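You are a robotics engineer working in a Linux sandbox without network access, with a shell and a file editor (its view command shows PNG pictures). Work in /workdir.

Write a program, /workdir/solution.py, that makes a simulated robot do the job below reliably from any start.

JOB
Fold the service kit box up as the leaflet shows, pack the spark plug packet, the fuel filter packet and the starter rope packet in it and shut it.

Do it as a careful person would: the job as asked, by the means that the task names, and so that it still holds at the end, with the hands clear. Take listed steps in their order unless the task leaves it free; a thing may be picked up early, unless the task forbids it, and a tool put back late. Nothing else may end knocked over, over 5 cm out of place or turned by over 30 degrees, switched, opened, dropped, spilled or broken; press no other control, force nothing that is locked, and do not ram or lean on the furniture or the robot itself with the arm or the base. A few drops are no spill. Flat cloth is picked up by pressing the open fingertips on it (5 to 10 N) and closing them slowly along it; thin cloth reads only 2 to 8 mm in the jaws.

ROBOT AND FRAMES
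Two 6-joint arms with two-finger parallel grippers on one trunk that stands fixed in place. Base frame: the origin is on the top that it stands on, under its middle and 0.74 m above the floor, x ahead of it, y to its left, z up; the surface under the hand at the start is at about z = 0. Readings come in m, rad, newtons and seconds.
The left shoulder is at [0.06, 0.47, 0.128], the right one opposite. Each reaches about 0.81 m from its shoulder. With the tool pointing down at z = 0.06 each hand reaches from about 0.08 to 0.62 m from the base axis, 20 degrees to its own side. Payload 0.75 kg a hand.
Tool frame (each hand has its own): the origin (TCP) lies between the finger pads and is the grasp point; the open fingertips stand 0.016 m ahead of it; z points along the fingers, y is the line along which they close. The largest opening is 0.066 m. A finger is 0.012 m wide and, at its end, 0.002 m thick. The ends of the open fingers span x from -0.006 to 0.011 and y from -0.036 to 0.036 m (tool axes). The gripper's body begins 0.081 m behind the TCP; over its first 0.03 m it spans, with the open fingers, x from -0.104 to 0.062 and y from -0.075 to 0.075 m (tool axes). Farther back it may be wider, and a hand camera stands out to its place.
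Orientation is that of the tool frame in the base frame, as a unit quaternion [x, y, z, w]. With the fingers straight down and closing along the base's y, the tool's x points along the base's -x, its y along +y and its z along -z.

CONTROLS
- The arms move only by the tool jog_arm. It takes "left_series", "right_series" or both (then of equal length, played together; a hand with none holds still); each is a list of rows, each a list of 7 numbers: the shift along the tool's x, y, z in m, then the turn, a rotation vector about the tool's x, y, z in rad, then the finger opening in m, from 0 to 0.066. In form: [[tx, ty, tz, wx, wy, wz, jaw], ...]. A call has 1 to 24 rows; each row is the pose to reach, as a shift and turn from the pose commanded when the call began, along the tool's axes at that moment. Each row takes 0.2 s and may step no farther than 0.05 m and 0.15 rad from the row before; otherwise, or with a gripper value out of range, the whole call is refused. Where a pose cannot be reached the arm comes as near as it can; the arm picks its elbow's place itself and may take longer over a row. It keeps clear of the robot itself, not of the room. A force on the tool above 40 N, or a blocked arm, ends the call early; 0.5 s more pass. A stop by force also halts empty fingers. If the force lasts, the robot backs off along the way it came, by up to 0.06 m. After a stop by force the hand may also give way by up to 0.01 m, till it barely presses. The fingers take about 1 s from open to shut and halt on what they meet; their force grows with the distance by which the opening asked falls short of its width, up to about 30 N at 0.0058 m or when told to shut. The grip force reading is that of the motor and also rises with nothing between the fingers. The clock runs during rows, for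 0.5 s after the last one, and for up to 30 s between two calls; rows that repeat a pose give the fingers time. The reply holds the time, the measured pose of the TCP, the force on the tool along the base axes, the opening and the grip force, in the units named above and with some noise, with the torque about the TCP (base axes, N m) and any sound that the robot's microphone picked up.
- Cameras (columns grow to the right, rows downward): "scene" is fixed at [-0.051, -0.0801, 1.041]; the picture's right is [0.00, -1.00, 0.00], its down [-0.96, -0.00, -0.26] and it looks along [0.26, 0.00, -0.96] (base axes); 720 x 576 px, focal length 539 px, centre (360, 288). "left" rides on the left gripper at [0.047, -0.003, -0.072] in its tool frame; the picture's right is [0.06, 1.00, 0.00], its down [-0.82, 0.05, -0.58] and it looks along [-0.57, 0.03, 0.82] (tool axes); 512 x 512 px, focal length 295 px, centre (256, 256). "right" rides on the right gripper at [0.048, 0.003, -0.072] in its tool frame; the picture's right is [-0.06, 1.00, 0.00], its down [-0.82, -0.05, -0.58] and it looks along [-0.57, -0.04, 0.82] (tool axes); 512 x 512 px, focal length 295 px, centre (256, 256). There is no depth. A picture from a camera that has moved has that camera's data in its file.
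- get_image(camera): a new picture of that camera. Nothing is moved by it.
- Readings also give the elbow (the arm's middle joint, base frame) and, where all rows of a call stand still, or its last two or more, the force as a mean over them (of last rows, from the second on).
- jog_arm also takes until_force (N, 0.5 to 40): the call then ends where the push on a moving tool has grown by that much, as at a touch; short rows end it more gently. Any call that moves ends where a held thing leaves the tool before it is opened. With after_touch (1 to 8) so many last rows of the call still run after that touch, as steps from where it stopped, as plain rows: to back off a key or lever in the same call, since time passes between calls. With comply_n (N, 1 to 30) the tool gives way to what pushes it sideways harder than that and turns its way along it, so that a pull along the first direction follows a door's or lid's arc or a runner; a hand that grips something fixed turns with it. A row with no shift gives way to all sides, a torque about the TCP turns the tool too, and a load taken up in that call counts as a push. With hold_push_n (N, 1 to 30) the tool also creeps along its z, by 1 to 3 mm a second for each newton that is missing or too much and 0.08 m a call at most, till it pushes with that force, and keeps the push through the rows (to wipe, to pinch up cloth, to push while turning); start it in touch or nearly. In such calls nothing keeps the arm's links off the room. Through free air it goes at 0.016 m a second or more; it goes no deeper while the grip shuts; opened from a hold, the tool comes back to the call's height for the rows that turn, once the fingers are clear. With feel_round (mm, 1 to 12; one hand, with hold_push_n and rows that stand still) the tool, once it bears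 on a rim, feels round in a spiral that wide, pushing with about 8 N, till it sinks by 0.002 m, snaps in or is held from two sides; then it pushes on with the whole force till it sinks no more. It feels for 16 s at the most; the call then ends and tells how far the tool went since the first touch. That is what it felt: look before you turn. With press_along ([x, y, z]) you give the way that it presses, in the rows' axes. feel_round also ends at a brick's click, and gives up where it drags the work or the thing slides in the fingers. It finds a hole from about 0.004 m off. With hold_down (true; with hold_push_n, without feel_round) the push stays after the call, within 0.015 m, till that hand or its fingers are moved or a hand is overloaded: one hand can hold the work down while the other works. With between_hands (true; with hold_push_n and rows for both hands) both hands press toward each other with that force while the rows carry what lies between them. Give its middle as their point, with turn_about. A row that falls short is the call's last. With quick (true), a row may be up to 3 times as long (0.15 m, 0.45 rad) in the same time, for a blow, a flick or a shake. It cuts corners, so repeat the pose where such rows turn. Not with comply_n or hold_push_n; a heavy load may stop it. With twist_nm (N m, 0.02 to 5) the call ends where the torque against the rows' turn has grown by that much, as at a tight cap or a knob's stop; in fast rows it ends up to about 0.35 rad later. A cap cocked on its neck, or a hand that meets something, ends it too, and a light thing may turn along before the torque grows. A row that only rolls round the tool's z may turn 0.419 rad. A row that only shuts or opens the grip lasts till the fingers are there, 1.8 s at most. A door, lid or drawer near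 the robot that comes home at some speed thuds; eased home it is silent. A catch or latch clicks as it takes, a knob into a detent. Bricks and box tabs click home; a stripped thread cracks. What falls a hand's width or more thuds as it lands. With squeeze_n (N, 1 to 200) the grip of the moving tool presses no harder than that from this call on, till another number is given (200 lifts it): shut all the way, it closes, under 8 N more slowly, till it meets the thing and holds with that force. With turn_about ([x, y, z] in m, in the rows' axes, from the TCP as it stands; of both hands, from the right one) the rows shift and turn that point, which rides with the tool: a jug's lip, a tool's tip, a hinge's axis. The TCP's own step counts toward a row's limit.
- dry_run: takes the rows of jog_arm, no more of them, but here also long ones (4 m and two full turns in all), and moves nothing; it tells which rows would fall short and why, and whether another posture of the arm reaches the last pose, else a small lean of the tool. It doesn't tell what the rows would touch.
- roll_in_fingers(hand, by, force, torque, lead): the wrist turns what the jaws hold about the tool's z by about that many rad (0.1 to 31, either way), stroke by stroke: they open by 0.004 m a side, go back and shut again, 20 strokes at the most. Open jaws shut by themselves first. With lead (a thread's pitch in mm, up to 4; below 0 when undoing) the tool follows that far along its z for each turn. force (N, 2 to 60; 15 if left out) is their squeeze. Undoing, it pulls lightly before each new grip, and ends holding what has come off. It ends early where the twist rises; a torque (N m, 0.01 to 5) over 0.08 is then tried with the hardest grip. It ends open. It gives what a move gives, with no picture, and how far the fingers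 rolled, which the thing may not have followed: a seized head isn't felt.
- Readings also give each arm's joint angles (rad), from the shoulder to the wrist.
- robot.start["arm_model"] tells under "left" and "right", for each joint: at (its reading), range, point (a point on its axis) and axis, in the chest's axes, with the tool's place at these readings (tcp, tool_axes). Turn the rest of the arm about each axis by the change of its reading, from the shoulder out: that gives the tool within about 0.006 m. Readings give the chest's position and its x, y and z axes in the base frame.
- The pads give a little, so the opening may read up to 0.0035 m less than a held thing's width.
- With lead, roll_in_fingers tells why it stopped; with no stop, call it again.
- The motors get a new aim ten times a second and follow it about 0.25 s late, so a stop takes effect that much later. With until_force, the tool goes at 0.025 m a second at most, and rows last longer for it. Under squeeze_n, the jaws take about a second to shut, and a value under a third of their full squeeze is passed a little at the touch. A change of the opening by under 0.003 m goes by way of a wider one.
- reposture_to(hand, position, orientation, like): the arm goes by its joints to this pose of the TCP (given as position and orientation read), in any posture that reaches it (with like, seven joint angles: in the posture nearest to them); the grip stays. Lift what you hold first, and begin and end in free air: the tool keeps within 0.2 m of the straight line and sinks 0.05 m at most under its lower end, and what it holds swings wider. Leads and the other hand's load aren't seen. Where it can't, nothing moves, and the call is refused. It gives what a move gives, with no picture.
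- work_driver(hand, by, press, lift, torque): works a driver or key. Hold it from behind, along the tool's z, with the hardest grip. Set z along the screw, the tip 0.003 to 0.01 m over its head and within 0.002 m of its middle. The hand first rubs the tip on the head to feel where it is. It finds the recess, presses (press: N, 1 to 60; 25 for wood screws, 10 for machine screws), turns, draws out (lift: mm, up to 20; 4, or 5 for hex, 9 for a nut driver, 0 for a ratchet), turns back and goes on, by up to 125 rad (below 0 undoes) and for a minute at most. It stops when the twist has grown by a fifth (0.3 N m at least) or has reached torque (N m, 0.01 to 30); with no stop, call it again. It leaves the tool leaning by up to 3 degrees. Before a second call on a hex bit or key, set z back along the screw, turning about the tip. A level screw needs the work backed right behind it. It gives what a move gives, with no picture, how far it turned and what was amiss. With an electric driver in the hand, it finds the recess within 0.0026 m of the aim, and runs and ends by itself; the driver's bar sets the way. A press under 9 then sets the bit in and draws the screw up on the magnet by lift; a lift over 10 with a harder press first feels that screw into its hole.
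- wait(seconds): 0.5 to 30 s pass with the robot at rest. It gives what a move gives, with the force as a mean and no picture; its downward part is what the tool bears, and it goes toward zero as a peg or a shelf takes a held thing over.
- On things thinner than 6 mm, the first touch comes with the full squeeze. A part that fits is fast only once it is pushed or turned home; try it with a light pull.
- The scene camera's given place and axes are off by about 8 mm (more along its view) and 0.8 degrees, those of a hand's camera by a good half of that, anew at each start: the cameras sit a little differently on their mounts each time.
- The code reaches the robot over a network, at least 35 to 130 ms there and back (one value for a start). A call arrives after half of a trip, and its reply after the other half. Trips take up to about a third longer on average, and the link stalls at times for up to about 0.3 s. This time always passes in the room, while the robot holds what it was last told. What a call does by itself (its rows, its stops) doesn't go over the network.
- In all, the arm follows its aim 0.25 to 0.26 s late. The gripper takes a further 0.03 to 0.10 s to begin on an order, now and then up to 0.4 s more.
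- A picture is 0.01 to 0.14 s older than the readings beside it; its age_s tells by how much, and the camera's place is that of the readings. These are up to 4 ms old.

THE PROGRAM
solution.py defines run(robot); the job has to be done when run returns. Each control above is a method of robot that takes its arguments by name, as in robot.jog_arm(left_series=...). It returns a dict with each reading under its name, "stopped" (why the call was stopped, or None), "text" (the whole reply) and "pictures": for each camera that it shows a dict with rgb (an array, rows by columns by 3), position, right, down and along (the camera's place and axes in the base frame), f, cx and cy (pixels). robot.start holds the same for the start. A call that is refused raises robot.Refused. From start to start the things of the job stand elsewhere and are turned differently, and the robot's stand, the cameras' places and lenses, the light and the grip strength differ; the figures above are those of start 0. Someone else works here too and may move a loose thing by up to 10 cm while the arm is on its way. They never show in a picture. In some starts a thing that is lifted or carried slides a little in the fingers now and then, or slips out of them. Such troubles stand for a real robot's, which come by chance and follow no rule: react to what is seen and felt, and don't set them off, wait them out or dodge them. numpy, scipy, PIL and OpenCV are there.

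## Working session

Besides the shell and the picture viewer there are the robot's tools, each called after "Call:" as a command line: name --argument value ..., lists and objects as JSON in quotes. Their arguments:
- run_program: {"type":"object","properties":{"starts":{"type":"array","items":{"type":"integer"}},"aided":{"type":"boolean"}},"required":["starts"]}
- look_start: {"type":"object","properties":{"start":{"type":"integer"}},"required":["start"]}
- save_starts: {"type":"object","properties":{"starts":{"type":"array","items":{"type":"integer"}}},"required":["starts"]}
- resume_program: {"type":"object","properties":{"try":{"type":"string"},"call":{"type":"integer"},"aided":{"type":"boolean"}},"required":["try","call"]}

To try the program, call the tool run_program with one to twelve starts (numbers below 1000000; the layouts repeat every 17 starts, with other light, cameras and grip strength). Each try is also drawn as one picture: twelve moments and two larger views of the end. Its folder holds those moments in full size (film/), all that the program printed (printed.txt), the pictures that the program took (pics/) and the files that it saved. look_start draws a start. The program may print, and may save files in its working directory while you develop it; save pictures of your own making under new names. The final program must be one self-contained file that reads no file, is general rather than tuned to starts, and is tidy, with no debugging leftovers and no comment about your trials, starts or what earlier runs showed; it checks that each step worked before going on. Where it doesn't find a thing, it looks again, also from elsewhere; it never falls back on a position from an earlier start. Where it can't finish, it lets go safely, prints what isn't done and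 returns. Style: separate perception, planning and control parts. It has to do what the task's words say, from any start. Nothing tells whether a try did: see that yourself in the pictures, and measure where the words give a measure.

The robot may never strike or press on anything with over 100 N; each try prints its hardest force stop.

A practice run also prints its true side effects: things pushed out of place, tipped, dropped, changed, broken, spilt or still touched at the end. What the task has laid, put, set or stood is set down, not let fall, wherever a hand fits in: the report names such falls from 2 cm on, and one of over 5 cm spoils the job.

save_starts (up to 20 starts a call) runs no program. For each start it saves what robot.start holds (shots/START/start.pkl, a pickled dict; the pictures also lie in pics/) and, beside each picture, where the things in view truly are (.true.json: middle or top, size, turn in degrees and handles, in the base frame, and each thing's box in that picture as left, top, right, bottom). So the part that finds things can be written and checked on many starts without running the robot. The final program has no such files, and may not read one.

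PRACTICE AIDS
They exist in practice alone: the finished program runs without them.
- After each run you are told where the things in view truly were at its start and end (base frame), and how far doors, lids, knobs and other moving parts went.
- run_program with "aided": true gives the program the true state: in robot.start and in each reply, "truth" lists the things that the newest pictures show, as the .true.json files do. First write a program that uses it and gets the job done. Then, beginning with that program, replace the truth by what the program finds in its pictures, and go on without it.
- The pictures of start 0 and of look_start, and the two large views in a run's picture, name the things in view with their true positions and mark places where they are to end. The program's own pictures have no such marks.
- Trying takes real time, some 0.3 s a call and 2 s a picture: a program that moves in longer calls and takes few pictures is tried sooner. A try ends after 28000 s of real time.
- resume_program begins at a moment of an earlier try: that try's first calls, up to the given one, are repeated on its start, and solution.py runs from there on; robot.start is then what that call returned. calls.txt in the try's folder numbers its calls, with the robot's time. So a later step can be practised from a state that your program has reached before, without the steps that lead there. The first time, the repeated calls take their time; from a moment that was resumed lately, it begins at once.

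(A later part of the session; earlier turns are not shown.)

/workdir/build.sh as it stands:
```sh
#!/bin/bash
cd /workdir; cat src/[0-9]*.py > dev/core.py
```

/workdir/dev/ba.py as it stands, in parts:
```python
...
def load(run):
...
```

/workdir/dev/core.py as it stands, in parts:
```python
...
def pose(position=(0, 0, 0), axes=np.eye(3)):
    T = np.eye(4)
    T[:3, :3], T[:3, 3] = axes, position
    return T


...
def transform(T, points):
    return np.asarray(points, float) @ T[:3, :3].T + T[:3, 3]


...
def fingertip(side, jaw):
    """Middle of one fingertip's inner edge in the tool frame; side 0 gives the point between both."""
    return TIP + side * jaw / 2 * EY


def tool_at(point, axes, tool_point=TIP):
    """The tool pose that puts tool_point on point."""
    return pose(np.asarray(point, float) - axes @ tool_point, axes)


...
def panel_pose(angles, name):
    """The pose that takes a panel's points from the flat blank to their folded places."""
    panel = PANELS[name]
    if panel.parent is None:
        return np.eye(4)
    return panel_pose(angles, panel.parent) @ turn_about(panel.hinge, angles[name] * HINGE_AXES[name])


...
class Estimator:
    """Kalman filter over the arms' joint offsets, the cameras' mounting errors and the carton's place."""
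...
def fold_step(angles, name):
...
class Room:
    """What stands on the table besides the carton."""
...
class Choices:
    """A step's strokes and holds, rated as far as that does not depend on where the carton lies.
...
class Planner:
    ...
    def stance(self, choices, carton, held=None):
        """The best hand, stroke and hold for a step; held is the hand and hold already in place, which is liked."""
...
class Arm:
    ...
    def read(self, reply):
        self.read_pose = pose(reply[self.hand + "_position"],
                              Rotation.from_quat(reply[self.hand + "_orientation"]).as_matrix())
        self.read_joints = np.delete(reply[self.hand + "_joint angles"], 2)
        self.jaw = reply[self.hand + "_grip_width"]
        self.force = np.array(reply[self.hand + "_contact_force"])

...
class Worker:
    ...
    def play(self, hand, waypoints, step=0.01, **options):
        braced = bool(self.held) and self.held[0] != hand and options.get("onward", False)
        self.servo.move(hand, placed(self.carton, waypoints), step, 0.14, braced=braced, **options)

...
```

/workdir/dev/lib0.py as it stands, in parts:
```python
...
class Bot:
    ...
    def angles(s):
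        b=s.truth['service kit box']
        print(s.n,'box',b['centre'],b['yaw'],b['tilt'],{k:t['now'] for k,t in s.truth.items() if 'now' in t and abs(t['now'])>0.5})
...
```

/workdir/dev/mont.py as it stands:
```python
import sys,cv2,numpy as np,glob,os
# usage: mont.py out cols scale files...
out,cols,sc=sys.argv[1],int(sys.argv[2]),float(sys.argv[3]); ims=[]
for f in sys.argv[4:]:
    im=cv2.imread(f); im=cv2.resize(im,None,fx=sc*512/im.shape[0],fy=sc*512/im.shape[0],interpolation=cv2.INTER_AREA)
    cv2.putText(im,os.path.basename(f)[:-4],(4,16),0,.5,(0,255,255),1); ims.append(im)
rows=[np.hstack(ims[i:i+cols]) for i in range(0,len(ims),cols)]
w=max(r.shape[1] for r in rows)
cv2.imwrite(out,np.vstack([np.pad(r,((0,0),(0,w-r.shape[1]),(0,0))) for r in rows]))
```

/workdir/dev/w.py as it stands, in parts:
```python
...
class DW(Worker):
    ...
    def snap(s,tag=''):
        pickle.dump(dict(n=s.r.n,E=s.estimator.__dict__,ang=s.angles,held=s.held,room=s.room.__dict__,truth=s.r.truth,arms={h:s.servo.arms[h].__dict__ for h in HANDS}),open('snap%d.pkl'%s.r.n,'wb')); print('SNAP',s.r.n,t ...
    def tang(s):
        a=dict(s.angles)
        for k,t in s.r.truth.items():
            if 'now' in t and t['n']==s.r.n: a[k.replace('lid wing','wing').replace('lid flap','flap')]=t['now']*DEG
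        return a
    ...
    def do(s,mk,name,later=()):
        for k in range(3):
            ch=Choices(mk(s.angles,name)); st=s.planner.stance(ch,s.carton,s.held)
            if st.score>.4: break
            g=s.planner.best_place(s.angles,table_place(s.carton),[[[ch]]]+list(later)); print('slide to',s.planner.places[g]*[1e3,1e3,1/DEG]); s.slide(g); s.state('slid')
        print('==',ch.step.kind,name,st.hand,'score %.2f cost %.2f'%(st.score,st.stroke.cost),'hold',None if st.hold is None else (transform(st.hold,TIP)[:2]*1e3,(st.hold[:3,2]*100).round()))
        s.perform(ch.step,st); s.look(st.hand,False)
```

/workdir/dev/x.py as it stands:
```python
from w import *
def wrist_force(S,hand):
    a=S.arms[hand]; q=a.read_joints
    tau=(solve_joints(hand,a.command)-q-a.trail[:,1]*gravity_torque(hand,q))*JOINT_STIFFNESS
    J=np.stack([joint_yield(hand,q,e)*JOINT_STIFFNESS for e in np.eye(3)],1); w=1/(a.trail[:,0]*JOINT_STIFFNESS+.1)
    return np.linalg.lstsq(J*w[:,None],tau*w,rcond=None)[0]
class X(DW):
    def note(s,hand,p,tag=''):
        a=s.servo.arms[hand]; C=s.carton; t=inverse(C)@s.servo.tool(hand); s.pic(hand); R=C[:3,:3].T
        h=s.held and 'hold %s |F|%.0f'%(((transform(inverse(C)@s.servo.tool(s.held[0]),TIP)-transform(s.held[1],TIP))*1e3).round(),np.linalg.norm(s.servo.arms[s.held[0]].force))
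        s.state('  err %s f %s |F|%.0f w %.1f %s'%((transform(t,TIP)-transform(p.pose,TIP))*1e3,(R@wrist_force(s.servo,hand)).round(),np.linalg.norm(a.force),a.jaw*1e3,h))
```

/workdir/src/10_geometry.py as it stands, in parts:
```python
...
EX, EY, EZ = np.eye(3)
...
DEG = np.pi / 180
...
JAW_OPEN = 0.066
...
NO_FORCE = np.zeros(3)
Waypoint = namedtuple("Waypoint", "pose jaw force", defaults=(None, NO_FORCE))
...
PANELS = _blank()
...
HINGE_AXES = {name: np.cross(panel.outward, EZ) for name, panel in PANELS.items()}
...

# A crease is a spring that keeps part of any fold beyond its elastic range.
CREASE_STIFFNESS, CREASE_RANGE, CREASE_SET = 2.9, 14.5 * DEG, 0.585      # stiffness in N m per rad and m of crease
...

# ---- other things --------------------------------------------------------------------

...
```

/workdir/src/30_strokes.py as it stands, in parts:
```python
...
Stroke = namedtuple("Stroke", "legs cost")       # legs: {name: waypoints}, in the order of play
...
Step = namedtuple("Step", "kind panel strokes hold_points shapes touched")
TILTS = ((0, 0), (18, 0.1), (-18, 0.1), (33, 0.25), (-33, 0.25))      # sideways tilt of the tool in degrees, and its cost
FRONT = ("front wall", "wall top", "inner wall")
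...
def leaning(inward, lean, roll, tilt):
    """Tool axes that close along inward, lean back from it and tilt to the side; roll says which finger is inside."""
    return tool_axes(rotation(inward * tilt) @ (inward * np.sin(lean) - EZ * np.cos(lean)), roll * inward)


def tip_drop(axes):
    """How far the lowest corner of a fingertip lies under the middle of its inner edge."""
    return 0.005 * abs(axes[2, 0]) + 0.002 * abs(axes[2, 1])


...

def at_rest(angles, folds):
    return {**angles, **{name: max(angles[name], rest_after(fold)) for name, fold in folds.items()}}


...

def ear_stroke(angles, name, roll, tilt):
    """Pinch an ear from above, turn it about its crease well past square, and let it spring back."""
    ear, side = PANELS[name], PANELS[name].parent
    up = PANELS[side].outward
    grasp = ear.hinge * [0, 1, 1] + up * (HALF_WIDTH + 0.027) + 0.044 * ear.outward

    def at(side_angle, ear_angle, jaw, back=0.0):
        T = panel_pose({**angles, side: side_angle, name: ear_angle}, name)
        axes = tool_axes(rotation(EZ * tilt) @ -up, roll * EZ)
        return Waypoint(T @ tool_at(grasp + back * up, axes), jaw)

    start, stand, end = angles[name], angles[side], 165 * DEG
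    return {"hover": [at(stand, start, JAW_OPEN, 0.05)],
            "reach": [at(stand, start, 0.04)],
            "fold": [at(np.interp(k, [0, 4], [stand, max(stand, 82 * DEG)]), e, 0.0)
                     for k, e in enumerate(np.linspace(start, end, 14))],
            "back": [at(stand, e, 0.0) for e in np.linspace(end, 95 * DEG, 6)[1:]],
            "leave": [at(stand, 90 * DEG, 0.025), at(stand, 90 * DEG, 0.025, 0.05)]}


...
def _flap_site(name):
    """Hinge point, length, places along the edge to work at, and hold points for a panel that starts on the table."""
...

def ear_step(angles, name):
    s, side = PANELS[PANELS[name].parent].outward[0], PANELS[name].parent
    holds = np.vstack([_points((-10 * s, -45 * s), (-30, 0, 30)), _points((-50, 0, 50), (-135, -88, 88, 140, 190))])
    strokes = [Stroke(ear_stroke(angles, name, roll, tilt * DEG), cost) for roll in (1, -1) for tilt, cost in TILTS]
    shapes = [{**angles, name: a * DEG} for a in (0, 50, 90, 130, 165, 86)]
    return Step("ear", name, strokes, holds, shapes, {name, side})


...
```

Call:
resume_program --try "036_start4" --call 178 --aided true

```text
start 4: the program ran to its end; ended at 434 s after 45 calls; force stops 0; side effects: kit box is still touched; kit box inner is still touched; picture: runs/037_start4/film.png
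truly, at the start (base frame, m): service kit box middle [0.214, -0.144, 0.002], turned -38.0 degrees; spark plug packet middle [0.087, 0.098, 0.01], turned 172.0 degrees; service kit box inside top [0.215, -0.143, 0.003], turned -38.0 degrees; fuel filter packet middle [0.237, 0.162, 0.01], turned 120.0 degrees; starter rope packet middle [0.677, 0.152, 0.009], turned 20.0 degrees; service kit box right back ear middle [0.36, -0.153, 0.002], turned to 0.0 degrees (shut 90.0, open 0.0); service kit box right side middle [0.308, -0.219, 0.002], turned to 0.0 degrees (shut 90.0, open 0.0); box leaflet middle [0.549, -0.132, 0.133], turned -105.0 degrees; service kit box right lid wing middle [0.404, -0.081, 0.002], turned to 0.0 degrees (shut 90.0, open 0.0); service kit box lid flap middle [0.363, 0.044, 0.002], turned to 0.0 degrees (shut 90.0, open 0.0); service kit box right front ear middle [0.253, -0.287, 0.002], turned to -0.0 degrees (shut 90.0, open 0.0); service kit box back wall middle [0.267, -0.077, 0.002], turned to -0.0 degrees (shut 90.0, open 0.0); service kit box left lid wing middle [0.232, 0.055, 0.002], turned to 0.0 degrees (shut 90.0, open 0.0); service kit box lid middle [0.316, -0.015, 0.002], turned to -0.0 degrees (shut 90.0, open 0.0); service kit box front wall middle [0.16, -0.211, 0.002], turned to -0.0 degrees (shut 90.0, open 0.0); service kit box wall top middle [0.144, -0.232, 0.002], turned to -0.0 degrees (shut 90.0, open 0.0)
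truly, at the end (base frame, m): service kit box middle [0.141, -0.132, 0.001], turned -70.0 degrees; spark plug packet middle [0.087, 0.098, 0.01], turned 172.0 degrees; service kit box inside top [0.143, -0.132, 0.003], turned -70.0 degrees; fuel filter packet middle [0.237, 0.162, 0.01], turned 120.0 degrees; starter rope packet middle [0.677, 0.152, 0.009], turned 20.0 degrees; service kit box inner wall middle [0.103, -0.147, 0.074], turned to 12.8 degrees (shut 90.0, open 0.0); service kit box left back ear middle [0.173, -0.035, 0.033], turned to 79.8 degrees (shut 90.0, open 0.0); service kit box wall top middle [0.091, -0.151, 0.052], turned to 10.5 degrees (shut 90.0, open 0.0); service kit box left side middle [0.105, -0.034, 0.024], turned to 69.3 degrees (shut 90.0, open 0.0); service kit box front wall middle [0.087, -0.153, 0.025], turned to 97.5 degrees (shut 90.0, open 0.0); service kit box back wall middle [0.221, -0.103, 0.002], turned to 0.2 degrees (shut 90.0, open 0.0); service kit box left front ear middle [0.07, -0.073, 0.033], turned to 114.2 degrees (shut 90.0, open 0.0); service kit box right side middle [0.178, -0.231, 0.024], turned to 68.5 degrees (shut 90.0, open 0.0); service kit box right back ear middle [0.227, -0.187, 0.033], turned to 83.9 degrees (shut 90.0, open 0.0); service kit box lid middle [0.297, -0.075, 0.002], turned to -0.0 degrees (shut 90.0, open 0.0); service kit box left lid wing middle [0.261, 0.028, 0.002], turned to 0.3 degrees (shut 90.0, open 0.0)
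truly, parts that move: service kit box right back ear turns from 90 (shut) to 0 (open) degrees: 0 at the start, -0.4 to 160.6 on the way, 83.9 at the end; service kit box right side turns from 90 (shut) to 0 (open) degrees: 0 at the start, 0 to 80.9 on the way, 68.5 at the end; service kit box right lid wing turns from 90 (shut) to 0 (open) degrees: 0 at the start, 0 to 0.2 on the way, 0.2 at the end; service kit box lid flap turns from 90 (shut) to 0 (open) degrees: 0 at the start, 0 to 0.2 on the way, 0.2 at the end; service kit box right front ear turns from 90 (shut) to 0 (open) degrees: -0 at the start, -0 to 112.7 on the way, 112.7 at the end; service kit box back wall turns from 90 (shut) to 0 (open) degrees: -0 at the start, -3.1 to 0.2 on the way, 0.2 at the end; service kit box left lid wing turns from 90 (shut) to 0 (open) degrees: 0 at the start, 0 to 0.3 on the way, 0.3 at the end; service kit box lid turns from 90 (shut) to 0 (open) degrees: -0 at the start, -0 to 2.4 on the way, -0 at the end
slide to [ 140. -140.  -70.]
194 slid box [0.141, -0.134, 0.002] -70.0 0 RBE=84 RS=69 RFE=84 WT=2 IW=6 LBE=80
== fold inner wall right score 0.92 cost 0.02 hold (array([-45.,  25.]), array([ 37.,  -0., -93.]))
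SNAP 204 hover
206   err [ 0.9 -0.4 -0.6] f [-3.  5. -9.] |F|11 w 66.0 hold [ 0.  1. -0.] |F|25 box [0.141, -0.133, 0.002] -70.0 0 RBE=84 RFE=84 WT=2 IW=6 LFE=84 LS=70 LBE=80
208   err [-1.5  0.2  0.4] f [-0. -0.  6.] |F|10 w 66.0 hold [ 0.  1. -0.] |F|21 box [0.141, -0.133, 0.002] -70.0 0 RBE=84 RFE=84 FW=12 WT=8 IW=12 LFE=84 LS=70 LBE=80
210   err [-1.3  0.6  0.8] f [ 2. -0.  4.] |F|11 w 63.4 hold [ 0.  1. -0.] |F|19 box [0.141, -0.133, 0.002] -70.0 0 RBE=84 RFE=84 FW=23 WT=11 IW=14 LFE=84 LS=70 LBE=80
212   err [-1.6  1.2  0.5] f [ 2. -0.  6.] |F|9 w 52.7 hold [-0.  1. -0.] |F|22 box [0.141, -0.133, 0.002] -70.0 0 RBE=84 RFE=84 FW=35 WT=11 IW=14 LFE=84 LS=70 LBE=80
214   err [-1.7  2.   1.7] f [ 2. -0.  6.] |F|9 w 42.2 hold [-0.  1. -0.] |F|22 box [0.142, -0.133, 0.002] -70.0 0 RBE=84 RS=69 RFE=84 FW=49 WT=10 IW=14 LFE=84 LS=70 LBE=80
216   err [-1.6  2.9  2.8] f [-1.  2. -1.] |F|7 w 32.6 hold [-0.  1. -0.] |F|25 box [0.141, -0.133, 0.001] -70.0 0 RBE=84 RS=69 RFE=84 FW=61 WT=10 IW=13 LFE=84 LS=70 LBE=80
218   err [-1.6  4.   2.6] f [-1.  1.  3.] |F|7 w 30.1 hold [-0.  1. -0.] |F|26 box [0.141, -0.133, 0.001] -70.0 0 RBE=84 RS=69 RFE=84 FW=75 WT=9 IW=12 LFE=84 LS=70 LBE=80
220   err [-2.   2.8 -0.6] f [-0.  3. -5.] |F|8 w 29.6 hold [-0.  1. -0.] |F|26 box [0.141, -0.132, 0.001] -70.0 0 RBE=84 RS=69 RFE=91 FW=89 WT=8 IW=12 LFE=91 LS=70 LBE=80
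222   err [-0.8 -1.3  0.8] f [ -2.  12. -19.] |F|19 w 29.6 hold [-0.  1. -0.] |F|25 box [0.141, -0.132, 0.001] -70.0 0 RBE=84 RS=69 RFE=112 FW=97 WT=10 IW=13 LFE=114 LS=70 LBE=80
223 look box [0.141, -0.132, 0.001] -70.0 0 RBE=84 RS=69 RFE=113 FW=98 WT=10 IW=13 LFE=114 LS=69 LBE=80
```

```bash
cd /workdir && python3 dev/mont.py /tmp/m.png 4 0.7 runs/037_start4/c20[68]_right.png runs/037_start4/c21*_right.png runs/037_start4/c222_right.png; ls runs/037_start4/film
```

```text
00_244s.png
01_258s.png
02_273s.png
03_288s.png
04_304s.png
05_323s.png
06_340s.png
07_359s.png
08_379s.png
09_401s.png
10_424s.png
11_434s.png
```

View /tmp/m.png

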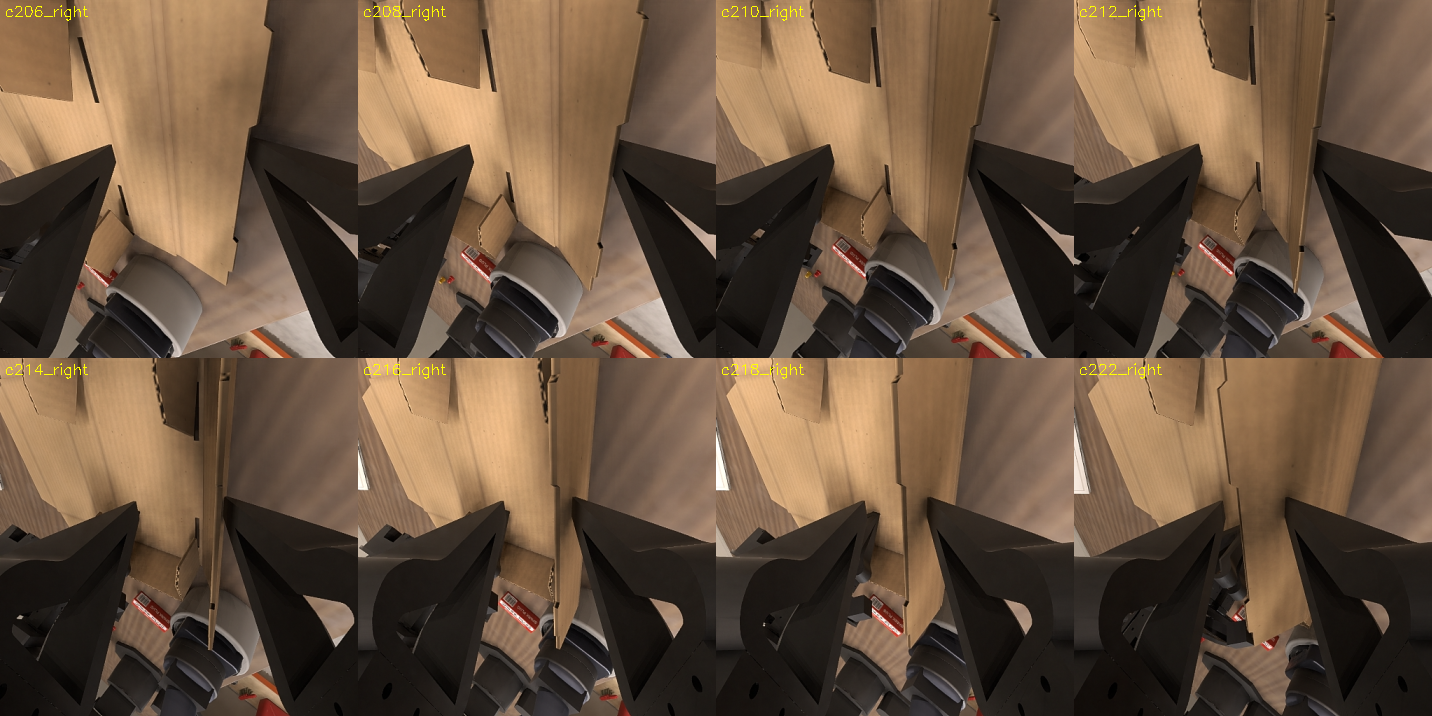

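View /workdir/runs/037_start4/film.png

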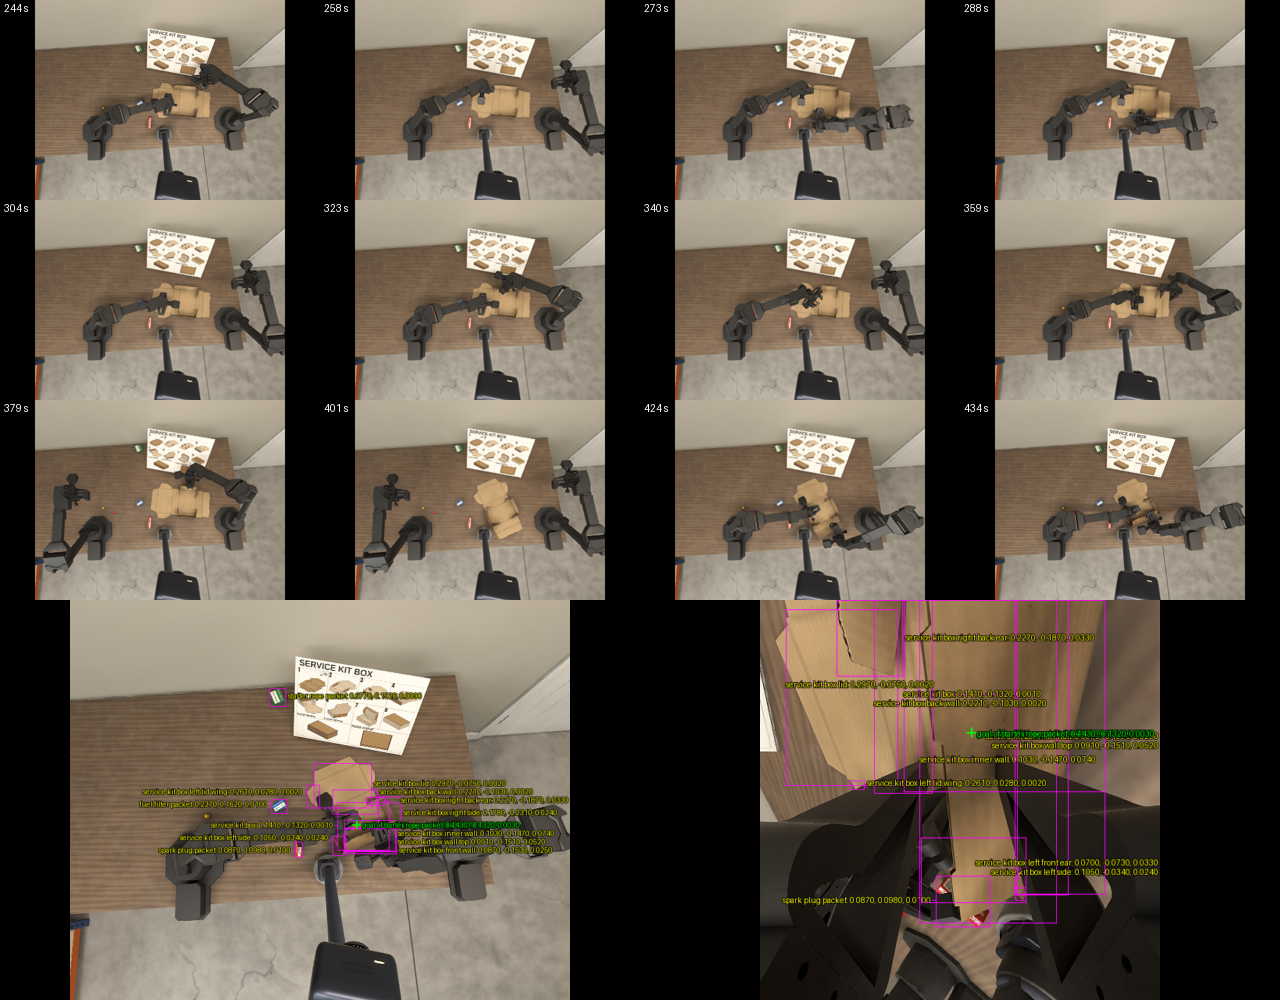

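```bash
cd /workdir && cat > solution.py <<'EOF'
import sys; sys.path.insert(0,'/workdir/dev')
from x import *
def run(robot):
    d=X(robot,('037_start4',204)); hand='right'
    ch=Choices(fold_step(d.angles,'inner wall')); st=d.planner.stance(ch,d.carton,d.held); legs=st.stroke.legs
    axes=legs['fold'][0].pose[:3,:3]; roll=np.sign(axes[1,1]); x=transform(legs['fold'][0].pose,TIP)[0]; print(axes,roll,x)
    d.play(hand, legs["reach"]); d.play(hand,legs['fold'][1:3],0.006,onward=True); d.note(hand,legs['fold'][2])
    for k in range(17):
        a=d.tang(); T=panel_pose(a,'inner wall'); tot=sum(a[n] for n in FRONT)
        p=transform(T,[x,-0.1608+0.009,0.011]); jaw=JAW_OPEN if tot<1.6 else 0.04
        w=Waypoint(tool_at(p,axes,fingertip(-roll,jaw)),jaw,T[:3,2]*4)
        d.play(hand,[w],0.006,onward=True); d.note(hand,w)
        if tot>200*DEG: break
    d.snap()
EOF
```

```text
(no output)
```

Call:
resume_program --try "037_start4" --call 204 --aided true

```text
start 4: the program ran to its end; ended at 445 s after 33 calls; force stops 0; side effects: kit box is still touched; kit box roll is still touched; kit box inner is still touched; picture: runs/038_start4/film.png
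truly, at the start (base frame, m): service kit box middle [0.214, -0.144, 0.002], turned -38.0 degrees; spark plug packet middle [0.087, 0.098, 0.01], turned 172.0 degrees; service kit box inside top [0.215, -0.143, 0.003], turned -38.0 degrees; fuel filter packet middle [0.237, 0.162, 0.01], turned 120.0 degrees; starter rope packet middle [0.677, 0.152, 0.009], turned 20.0 degrees; service kit box right back ear middle [0.36, -0.153, 0.002], turned to 0.0 degrees (shut 90.0, open 0.0); service kit box right side middle [0.308, -0.219, 0.002], turned to 0.0 degrees (shut 90.0, open 0.0); box leaflet middle [0.549, -0.132, 0.133], turned -105.0 degrees; service kit box right lid wing middle [0.404, -0.081, 0.002], turned to 0.0 degrees (shut 90.0, open 0.0); service kit box lid flap middle [0.363, 0.044, 0.002], turned to 0.0 degrees (shut 90.0, open 0.0); service kit box right front ear middle [0.253, -0.287, 0.002], turned to -0.0 degrees (shut 90.0, open 0.0); service kit box back wall middle [0.267, -0.077, 0.002], turned to -0.0 degrees (shut 90.0, open 0.0); service kit box left lid wing middle [0.232, 0.055, 0.002], turned to 0.0 degrees (shut 90.0, open 0.0); service kit box lid middle [0.316, -0.015, 0.002], turned to -0.0 degrees (shut 90.0, open 0.0); service kit box front wall middle [0.16, -0.211, 0.002], turned to -0.0 degrees (shut 90.0, open 0.0); service kit box wall top middle [0.144, -0.232, 0.002], turned to -0.0 degrees (shut 90.0, open 0.0)
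truly, at the end (base frame, m): service kit box middle [0.142, -0.132, 0.001], turned -69.0 degrees; spark plug packet middle [0.087, 0.098, 0.01], turned 172.0 degrees; service kit box inside top [0.143, -0.131, 0.003], turned -69.0 degrees; fuel filter packet middle [0.237, 0.162, 0.01], turned 120.0 degrees; starter rope packet middle [0.677, 0.152, 0.009], turned 20.0 degrees; service kit box inner wall middle [0.126, -0.138, 0.028], turned to 9.1 degrees (shut 90.0, open 0.0); service kit box wall top middle [0.105, -0.145, 0.043], turned to 91.2 degrees (shut 90.0, open 0.0); service kit box left back ear middle [0.17, -0.027, 0.035], turned to 79.8 degrees (shut 90.0, open 0.0); service kit box front wall middle [0.093, -0.15, 0.023], turned to 114.4 degrees (shut 90.0, open 0.0); service kit box left side middle [0.103, -0.029, 0.021], turned to 56.3 degrees (shut 90.0, open 0.0); service kit box back wall middle [0.222, -0.102, 0.002], turned to 0.2 degrees (shut 90.0, open 0.0); service kit box left front ear middle [0.077, -0.044, 0.024], turned to 169.7 degrees (shut 90.0, open 0.0); service kit box right back ear middle [0.23, -0.192, 0.036], turned to 83.9 degrees (shut 90.0, open 0.0); service kit box right side middle [0.181, -0.234, 0.021], turned to 56.3 degrees (shut 90.0, open 0.0); service kit box right front ear middle [0.151, -0.241, 0.024], turned to 169.7 degrees (shut 90.0, open 0.0); service kit box lid middle [0.296, -0.073, 0.002], turned to -0.0 degrees (shut 90.0, open 0.0)
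truly, parts that move: service kit box right back ear turns from 90 (shut) to 0 (open) degrees: 0 at the start, 0 to 83.9 on the way, 83.9 at the end; service kit box right side turns from 90 (shut) to 0 (open) degrees: 0 at the start, 0 to 70.3 on the way, 56.3 at the end; service kit box right lid wing turns from 90 (shut) to 0 (open) degrees: 0 at the start, 0 to 0.2 on the way, 0.2 at the end; service kit box lid flap turns from 90 (shut) to 0 (open) degrees: 0 at the start, 0 to 0 on the way, 0 at the end; service kit box right front ear turns from 90 (shut) to 0 (open) degrees: -0 at the start, -0 to 169.7 on the way, 169.7 at the end; service kit box back wall turns from 90 (shut) to 0 (open) degrees: -0 at the start, -0 to 0.2 on the way, 0.2 at the end; service kit box left lid wing turns from 90 (shut) to 0 (open) degrees: 0 at the start, 0 to 0.3 on the way, 0.3 at the end; service kit box lid turns from 90 (shut) to 0 (open) degrees: -0 at the start, -0 to 0.3 on the way, -0 at the end
WT=10 IW=14 LFE=84 LS=70 LBE=80
211   err [-1.4  2.5  1.9] f [ 1. -0.  6.] |F|10 w 65.6 hold [-0.  1. -0.] |F|21 box [0.141, -0.133, 0.002] -70.0 0 RBE=84 RS=69 RFE=84 FW=42 WT=10 IW=13 LFE=84 LS=70 LBE=80
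213   err [-0.9  2.6  1.4] f [ 2. -0.  6.] |F|10 w 65.6 hold [-0.  1. -0.] |F|23 box [0.141, -0.132, 0.002] -70.0 0 RBE=84 RS=69 RFE=84 FW=51 WT=10 IW=13 LFE=84 LS=70 LBE=80
215   err [-0.4  2.2  1.3] f [-2.  2.  2.] |F|7 w 65.6 hold [-0.  1. -0.] |F|26 box [0.141, -0.132, 0.001] -70.0 0 RBE=84 RS=69 RFE=84 FW=60 WT=9 IW=13 LFE=84 LS=70 LBE=80
217   err [-0.6  3.   1.3] f [0. 1. 3.] |F|8 w 65.6 hold [-0.  1. -0.] |F|24 box [0.141, -0.132, 0.001] -70.0 0 RBE=84 RS=69 RFE=84 FW=69 WT=9 IW=13 LFE=84 LS=70 LBE=80
219   err [-0.2  2.5  1.8] f [-1.  3. -1.] |F|8 w 65.6 hold [-0.  1. -0.] |F|25 box [0.141, -0.132, 0.001] -70.0 0 RBE=84 RS=69 RFE=84 FW=78 WT=9 IW=13 LFE=85 LS=70 LBE=80
221   err [-0.3  3.5  0.1] f [-2.  6. -9.] |F|8 w 40.0 hold [-0.  1. -0.] |F|24 box [0.141, -0.132, 0.001] -70.0 0 RBE=84 RS=69 RFE=89 FW=88 WT=8 IW=12 LFE=89 LS=70 LBE=80
223   err [-0.3  1.9 -0.1] f [-2.  5. -3.] |F|9 w 40.6 hold [-0.  1. -0.] |F|23 box [0.141, -0.132, 0.002] -70.0 0 RBE=84 RS=69 RFE=106 FW=96 WT=9 IW=12 LFE=107 LS=70 LBE=80
225   err [-0.4 -2.6  0.1] f [ -4.  12. -10.] |F|22 w 41.1 hold [-1.  1. -1.] |F|23 box [0.141, -0.132, 0.001] -70.0 0 RBE=84 RS=69 RFE=110 FW=97 WT=13 IW=16 LFE=111 LS=69 LBE=80
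227   err [-0.4  0.5 -1.2] f [ -1.   7. -10.] |F|8 w 40.2 hold [-0.  1. -0.] |F|23 box [0.142, -0.132, 0.001] -69.0 0 RBE=84 RS=68 RFE=122 FW=100 WT=20 IW=21 LFE=122 LS=68 LBE=80
229   err [-0.1  1.6  0.1] f [ -2.   6. -13.] |F|11 w 39.9 hold [-0.  1. -0.] |F|25 box [0.142, -0.132, 0.001] -69.0 0 RBE=84 RS=66 RFE=142 FW=106 WT=27 IW=21 LFE=142 LS=66 LBE=80
231   err [-0.2 -0.9  0.1] f [ -2.   9. -17.] |F|15 w 40.0 hold [-1.  1. -0.] |F|21 box [0.142, -0.132, 0.001] -69.0 0 RBE=84 RS=64 RFE=144 FW=107 WT=40 IW=21 LFE=144 LS=64 LBE=80
233   err [-0.5 -0.  -0.5] f [ -2.   7. -15.] |F|14 w 40.1 hold [-1.  1. -0.] |F|20 box [0.142, -0.132, 0.001] -69.0 0 RBE=84 RS=64 RFE=159 FW=109 WT=56 IW=20 LFE=159 LS=64 LBE=80
235   err [ 0.2  0.1 -1.9] f [-1.  3. -9.] |F|10 w 39.9 hold [-1.  1. -0.] |F|24 box [0.142, -0.132, 0.001] -69.0 0 RBE=84 RS=60 RFE=165 FW=112 WT=74 IW=20 LFE=165 LS=60 LBE=80
237   err [-1.   3.   4.1] f [-1. -4. -6.] |F|21 w 37.9 hold [-1.  1. -0.] |F|22 box [0.142, -0.132, 0.001] -69.0 0 RBE=84 RS=56 RFE=170 FW=114 WT=91 IW=9 LFE=170 LS=56 LBE=80
SNAP 237
```

```bash
cd /workdir
python3 - <<'EOF'
import re
p='/workdir/src/10_geometry.py'; s=open(p).read()
a=s.index('# A crease is a spring'); b=s.index('# ---- other things')
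s=s[:a]+'''# A crease is a spring up to its elastic range. Beyond, it folds under a steady moment and keeps part of the fold.
CREASE_MOMENT, CREASE_RANGE, CREASE_SET = 1.8, 14.5 * DEG, 0.585      # the moment in N m per m of crease


def rest_after(fold):
    return max(0.0, CREASE_SET * (fold - CREASE_RANGE))


def crease_moment(name, angle, rest):
    length, farthest = np.ptp(PANELS[name].outline @ HINGE_AXES[name][:2]), CREASE_RANGE + max(rest, 0) / CREASE_SET
    return CREASE_MOMENT * length * np.clip((angle - rest) / (farthest - rest), -1, 1)


'''+s[b:]
open(p,'w').write(s)
p='/workdir/src/30_strokes.py'; s=open(p).read()
s=s.replace('''def ear_stroke(''','''def curl_stroke(angles, x, roll, tilt):
    """Crease the inner wall over the front wall. The push on its edge keeps the front wall on the table."""
    axes, start = leaning(EY, 10 * DEG, roll, tilt), angles["wall top"] + angles["inner wall"]

    def edge(fold, depth):
        T = panel_pose({**angles, **curled(fold)}, "inner wall")
        overhang = max(0.0, 80 * DEG - fold)
        return transform(T, [x, -0.1608 + depth * np.cos(overhang), -depth * np.sin(overhang)])

    def at(point, jaw, force=NO_FORCE):
        return Waypoint(tool_at(point + tip_drop(axes) * EZ, axes, fingertip(-roll, jaw)), jaw, force)

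    def folding(fold):
        point = edge(fold, np.interp(fold, [45 * DEG, 90 * DEG], [overlap, 0.012]))
        push = np.interp(fold, [40 * DEG, 75 * DEG], [14, 3]) * (EY * np.cos(fold) - EZ * np.sin(fold))
        turn = np.interp(fold - start, [0, 20 * DEG], [0, 7]) * (EY * np.sin(fold) + EZ * np.cos(fold))
        return at(point, np.interp(fold, [50 * DEG, 100 * DEG], [JAW_OPEN, 0.026]), push + turn)

    overlap = min(edge(start, 0)[2], 0.008)
    first, folds = edge(start, overlap), np.r_[np.arange(start, 50 * DEG, 3 * DEG), np.arange(max(start, 50 * DEG), 171 * DEG, 8 * DEG)]
    return {"hover": [at(first - 0.015 * EY + 0.04 * EZ, JAW_OPEN)],
            "reach": [at(first - 0.009 * EY + 0.004 * EZ, JAW_OPEN), at(first - 0.005 * EY, JAW_OPEN), at(first, JAW_OPEN, 5 * EY)],
            "fold": [folding(fold) for fold in folds],
            "leave": [at(edge(fold * DEG, 0.012), 0.026) for fold in (150, 125, 100, 80)] + [at(edge(70 * DEG, 0) + 0.035 * EZ, 0.04)]}


def ear_stroke(''')
s=s.replace('''def at_rest(''','''def curled(fold):
    """How the two creases of the wall top share a fold: the one nearer the floor takes it first."""
    outer = min(max(fold / 2, fold - 20 * DEG), np.pi / 2)
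    return {"wall top": outer, "inner wall": fold - outer}


def at_rest(''')
s=s.replace('''def ear_step(''','''def curl_step(angles, name):
    strokes = [Stroke(curl_stroke(angles, x, roll, tilt * DEG), cost + abs(x))
               for x in (0, -0.018, 0.018) for roll in (1, -1) for tilt, cost in TILTS[:3]]
    shapes = [angles] + [{**angles, **curled(fold * DEG)} for fold in (50, 90, 130, 170)] + [at_rest(angles, curled(170 * DEG))]
    return Step("curl", name, strokes, _flap_site(name)[3], shapes, set(FRONT))


def ear_step(''')
open(p,'w').write(s)
EOF
./build.sh; cat > solution.py <<'EOF'
import sys; sys.path.insert(0,'/workdir/dev')
from x import *
class Y(X):
    def _curl(s,hand,legs):
        s.snap('hover')
        s.play(hand, legs["reach"],0.004); s.note(hand,legs['reach'][-1]); L=legs['fold']; print(len(L))
        for a,b in ((0,14),(14,18),(18,21),(21,24),(24,27),(27,99)):
            s.play(hand,L[a:b],0.006,onward=True); s.note(hand,L[a:b][-1])
        s.play(hand,legs['leave'],onward=True)
def run(robot):
    d=Y(robot,('037_start4',204))
    d.do(curl_step,'inner wall'); d.snap()
EOF
cat > /tmp/t.py <<'EOF'
import sys; sys.path.insert(0,'/workdir/dev')
from h import *
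st=pickle.load(open('/workdir/runs/037_start4/snap204.pkl','rb'))
E=Estimator(); E.__dict__.update(st['E']); R=Room(); R.__dict__.update(st['room']); P=Planner(R,E)
ch=Choices(curl_step(st['ang'],'inner wall')); print(ch.stroke_ratings, ch.pair_ratings.max(1)); s=P.stance(ch,E.carton,st['held']); print(s.score,s.hand)
EOF
python3 /tmp/t.py
```

```text
[2.6 3.4 1.2 2.6 1.  3.3 2.6 2.8 1.3 2.9 1.  1.8 2.8 1.8 1.  2.6 1.3 2.8] [2.  3.3 2.9 2.  2.9 3.3 2.  2.5 3.5 2.7 2.4 4.  2.7 4.  2.4 2.2 3.5 2.5]
1.027 right
```

Call:
resume_program --try "037_start4" --call 204 --aided true

```text
start 4: the program ran to its end; ended at 441 s after 18 calls; force stops 0; side effects: kit box is still touched; picture: runs/039_start4/film.png
truly, at the start (base frame, m): service kit box middle [0.214, -0.144, 0.002], turned -38.0 degrees; spark plug packet middle [0.087, 0.098, 0.01], turned 172.0 degrees; service kit box inside top [0.215, -0.143, 0.003], turned -38.0 degrees; fuel filter packet middle [0.237, 0.162, 0.01], turned 120.0 degrees; starter rope packet middle [0.677, 0.152, 0.009], turned 20.0 degrees; service kit box right back ear middle [0.36, -0.153, 0.002], turned to 0.0 degrees (shut 90.0, open 0.0); service kit box right side middle [0.308, -0.219, 0.002], turned to 0.0 degrees (shut 90.0, open 0.0); box leaflet middle [0.549, -0.132, 0.133], turned -105.0 degrees; service kit box right lid wing middle [0.404, -0.081, 0.002], turned to 0.0 degrees (shut 90.0, open 0.0); service kit box lid flap middle [0.363, 0.044, 0.002], turned to 0.0 degrees (shut 90.0, open 0.0); service kit box right front ear middle [0.253, -0.287, 0.002], turned to -0.0 degrees (shut 90.0, open 0.0); service kit box back wall middle [0.267, -0.077, 0.002], turned to -0.0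 degrees (shut 90.0, open 0.0); service kit box left lid wing middle [0.232, 0.055, 0.002], turned to 0.0 degrees (shut 90.0, open 0.0); service kit box lid middle [0.316, -0.015, 0.002], turned to -0.0 degrees (shut 90.0, open 0.0); service kit box front wall middle [0.16, -0.211, 0.002], turned to -0.0 degrees (shut 90.0, open 0.0); service kit box wall top middle [0.144, -0.232, 0.002], turned to -0.0 degrees (shut 90.0, open 0.0)
truly, at the end (base frame, m): service kit box middle [0.142, -0.132, 0.002], turned -70.0 degrees; spark plug packet middle [0.087, 0.098, 0.01], turned 172.0 degrees; service kit box inside top [0.143, -0.132, 0.003], turned -70.0 degrees; fuel filter packet middle [0.237, 0.162, 0.01], turned 120.0 degrees; starter rope packet middle [0.677, 0.152, 0.009], turned 20.0 degrees; service kit box left back ear middle [0.173, -0.035, 0.032], turned to 79.8 degrees (shut 90.0, open 0.0); service kit box left side middle [0.105, -0.034, 0.024], turned to 70.1 degrees (shut 90.0, open 0.0); service kit box back wall middle [0.222, -0.102, 0.002], turned to 0.2 degrees (shut 90.0, open 0.0); service kit box inner wall middle [0.033, -0.172, 0.026], turned to 76.6 degrees (shut 90.0, open 0.0); service kit box left front ear middle [0.057, -0.081, 0.034], turned to 83.6 degrees (shut 90.0, open 0.0); service kit box wall top middle [0.036, -0.171, 0.002], turned to 11.5 degrees (shut 90.0, open 0.0); service kit box front wall middle [0.062, -0.162, 0.002], turned to 0.1 degrees (shut 90.0, open 0.0); service kit box right front ear middle [0.111, -0.226, 0.034], turned to 84.3 degrees (shut 90.0, open 0.0); service kit box right back ear middle [0.227, -0.186, 0.033], turned to 83.9 degrees (shut 90.0, open 0.0); service kit box lid middle [0.297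, -0.075, 0.002], turned to -0.0 degrees (shut 90.0, open 0.0); service kit box left lid wing middle [0.261, 0.029, 0.002], turned to 0.3 degrees (shut 90.0, open 0.0)
truly, parts that move: service kit box right back ear turns from 90 (shut) to 0 (open) degrees: 0 at the start, 0 to 83.9 on the way, 83.9 at the end; service kit box right side turns from 90 (shut) to 0 (open) degrees: 0 at the start, 0 to 69.1 on the way, 69.1 at the end; service kit box right lid wing turns from 90 (shut) to 0 (open) degrees: 0 at the start, 0 to 0 on the way, 0 at the end; service kit box lid flap turns from 90 (shut) to 0 (open) degrees: 0 at the start, 0 to 0 on the way, 0 at the end; service kit box right front ear turns from 90 (shut) to 0 (open) degrees: -0 at the start, -0 to 84.3 on the way, 84.3 at the end; service kit box back wall turns from 90 (shut) to 0 (open) degrees: -0 at the start, -0 to 0.2 on the way, 0.2 at the end; service kit box left lid wing turns from 90 (shut) to 0 (open) degrees: 0 at the start, 0 to 0.3 on the way, 0.3 at the end; service kit box lid turns from 90 (shut) to 0 (open) degrees: -0 at the start, -0 to -0 on the way, -0 at the end
== curl inner wall right score 1.03 cost 0.02 hold (array([-45.,  25.]), array([ 37.,  -0., -93.]))
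SNAP 206 hover
208   err [-0.4  0.1  1.1] f [-2.  7. -2.] |F|17 w 66.0 hold [-0. -0. -0.] |F|23 box [0.141, -0.133, 0.002] -70.0 0 RBE=84 RFE=84 WT=2 IW=6 LFE=84 LS=70 LBE=80
31
210   err [0.5 7.8 1.2] f [1. 5. 5.] |F|9 w 66.0 hold [-0.  0. -1.] |F|27 box [0.142, -0.132, 0.001] -70.0 0 RBE=84 RS=69 RFE=84 FW=7 WT=14 IW=32 LFE=84 LS=70 LBE=80
212   err [0.4 5.5 0.7] f [1. 3. 6.] |F|9 w 53.7 hold [-0.  0. -0.] |F|21 box [0.142, -0.132, 0.002] -70.0 0 RBE=84 RS=69 RFE=84 FW=13 WT=17 IW=38 LFE=84 LS=70 LBE=80
214   err [-0.1  2.8 -1.7] f [0. 4. 1.] |F|14 w 35.3 hold [-0.  0. -0.] |F|25 box [0.142, -0.132, 0.001] -70.0 0 RBE=84 RS=69 RFE=84 FW=11 WT=26 IW=61 LFE=84 LS=70 LBE=80
216   err [-0.4 -0.8 -2.6] f [ 1.  5. -3.] |F|12 w 27.3 hold [-1.  0. -0.] |F|27 box [0.142, -0.132, 0.001] -70.0 0 RBE=84 RS=69 RFE=84 FW=13 WT=27 IW=90 LFE=84 LS=70 LBE=80
218   err [-0.5 -0.4 -2.7] f [-0.  4. -6.] |F|9 w 27.4 hold [-1.  0. -0.] |F|21 box [0.142, -0.132, 0.001] -70.0 0 RBE=84 RS=69 RFE=84 FW=6 WT=25 IW=118 LFE=84 LS=70 LBE=80
220   err [ 0.6 -2.9 -4.7] f [ 3.  1. -9.] |F|9 w 26.5 hold [-1.  0. -0.] |F|21 box [0.142, -0.132, 0.001] -70.0 0 RBE=84 RS=69 RFE=84 WT=22 IW=150 LFE=84 LS=70 LBE=80
222 look box [0.142, -0.132, 0.002] -70.0 0 RBE=84 RFE=84 WT=12 IW=77 LFE=84 LS=70 LBE=80
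SNAP 222
```

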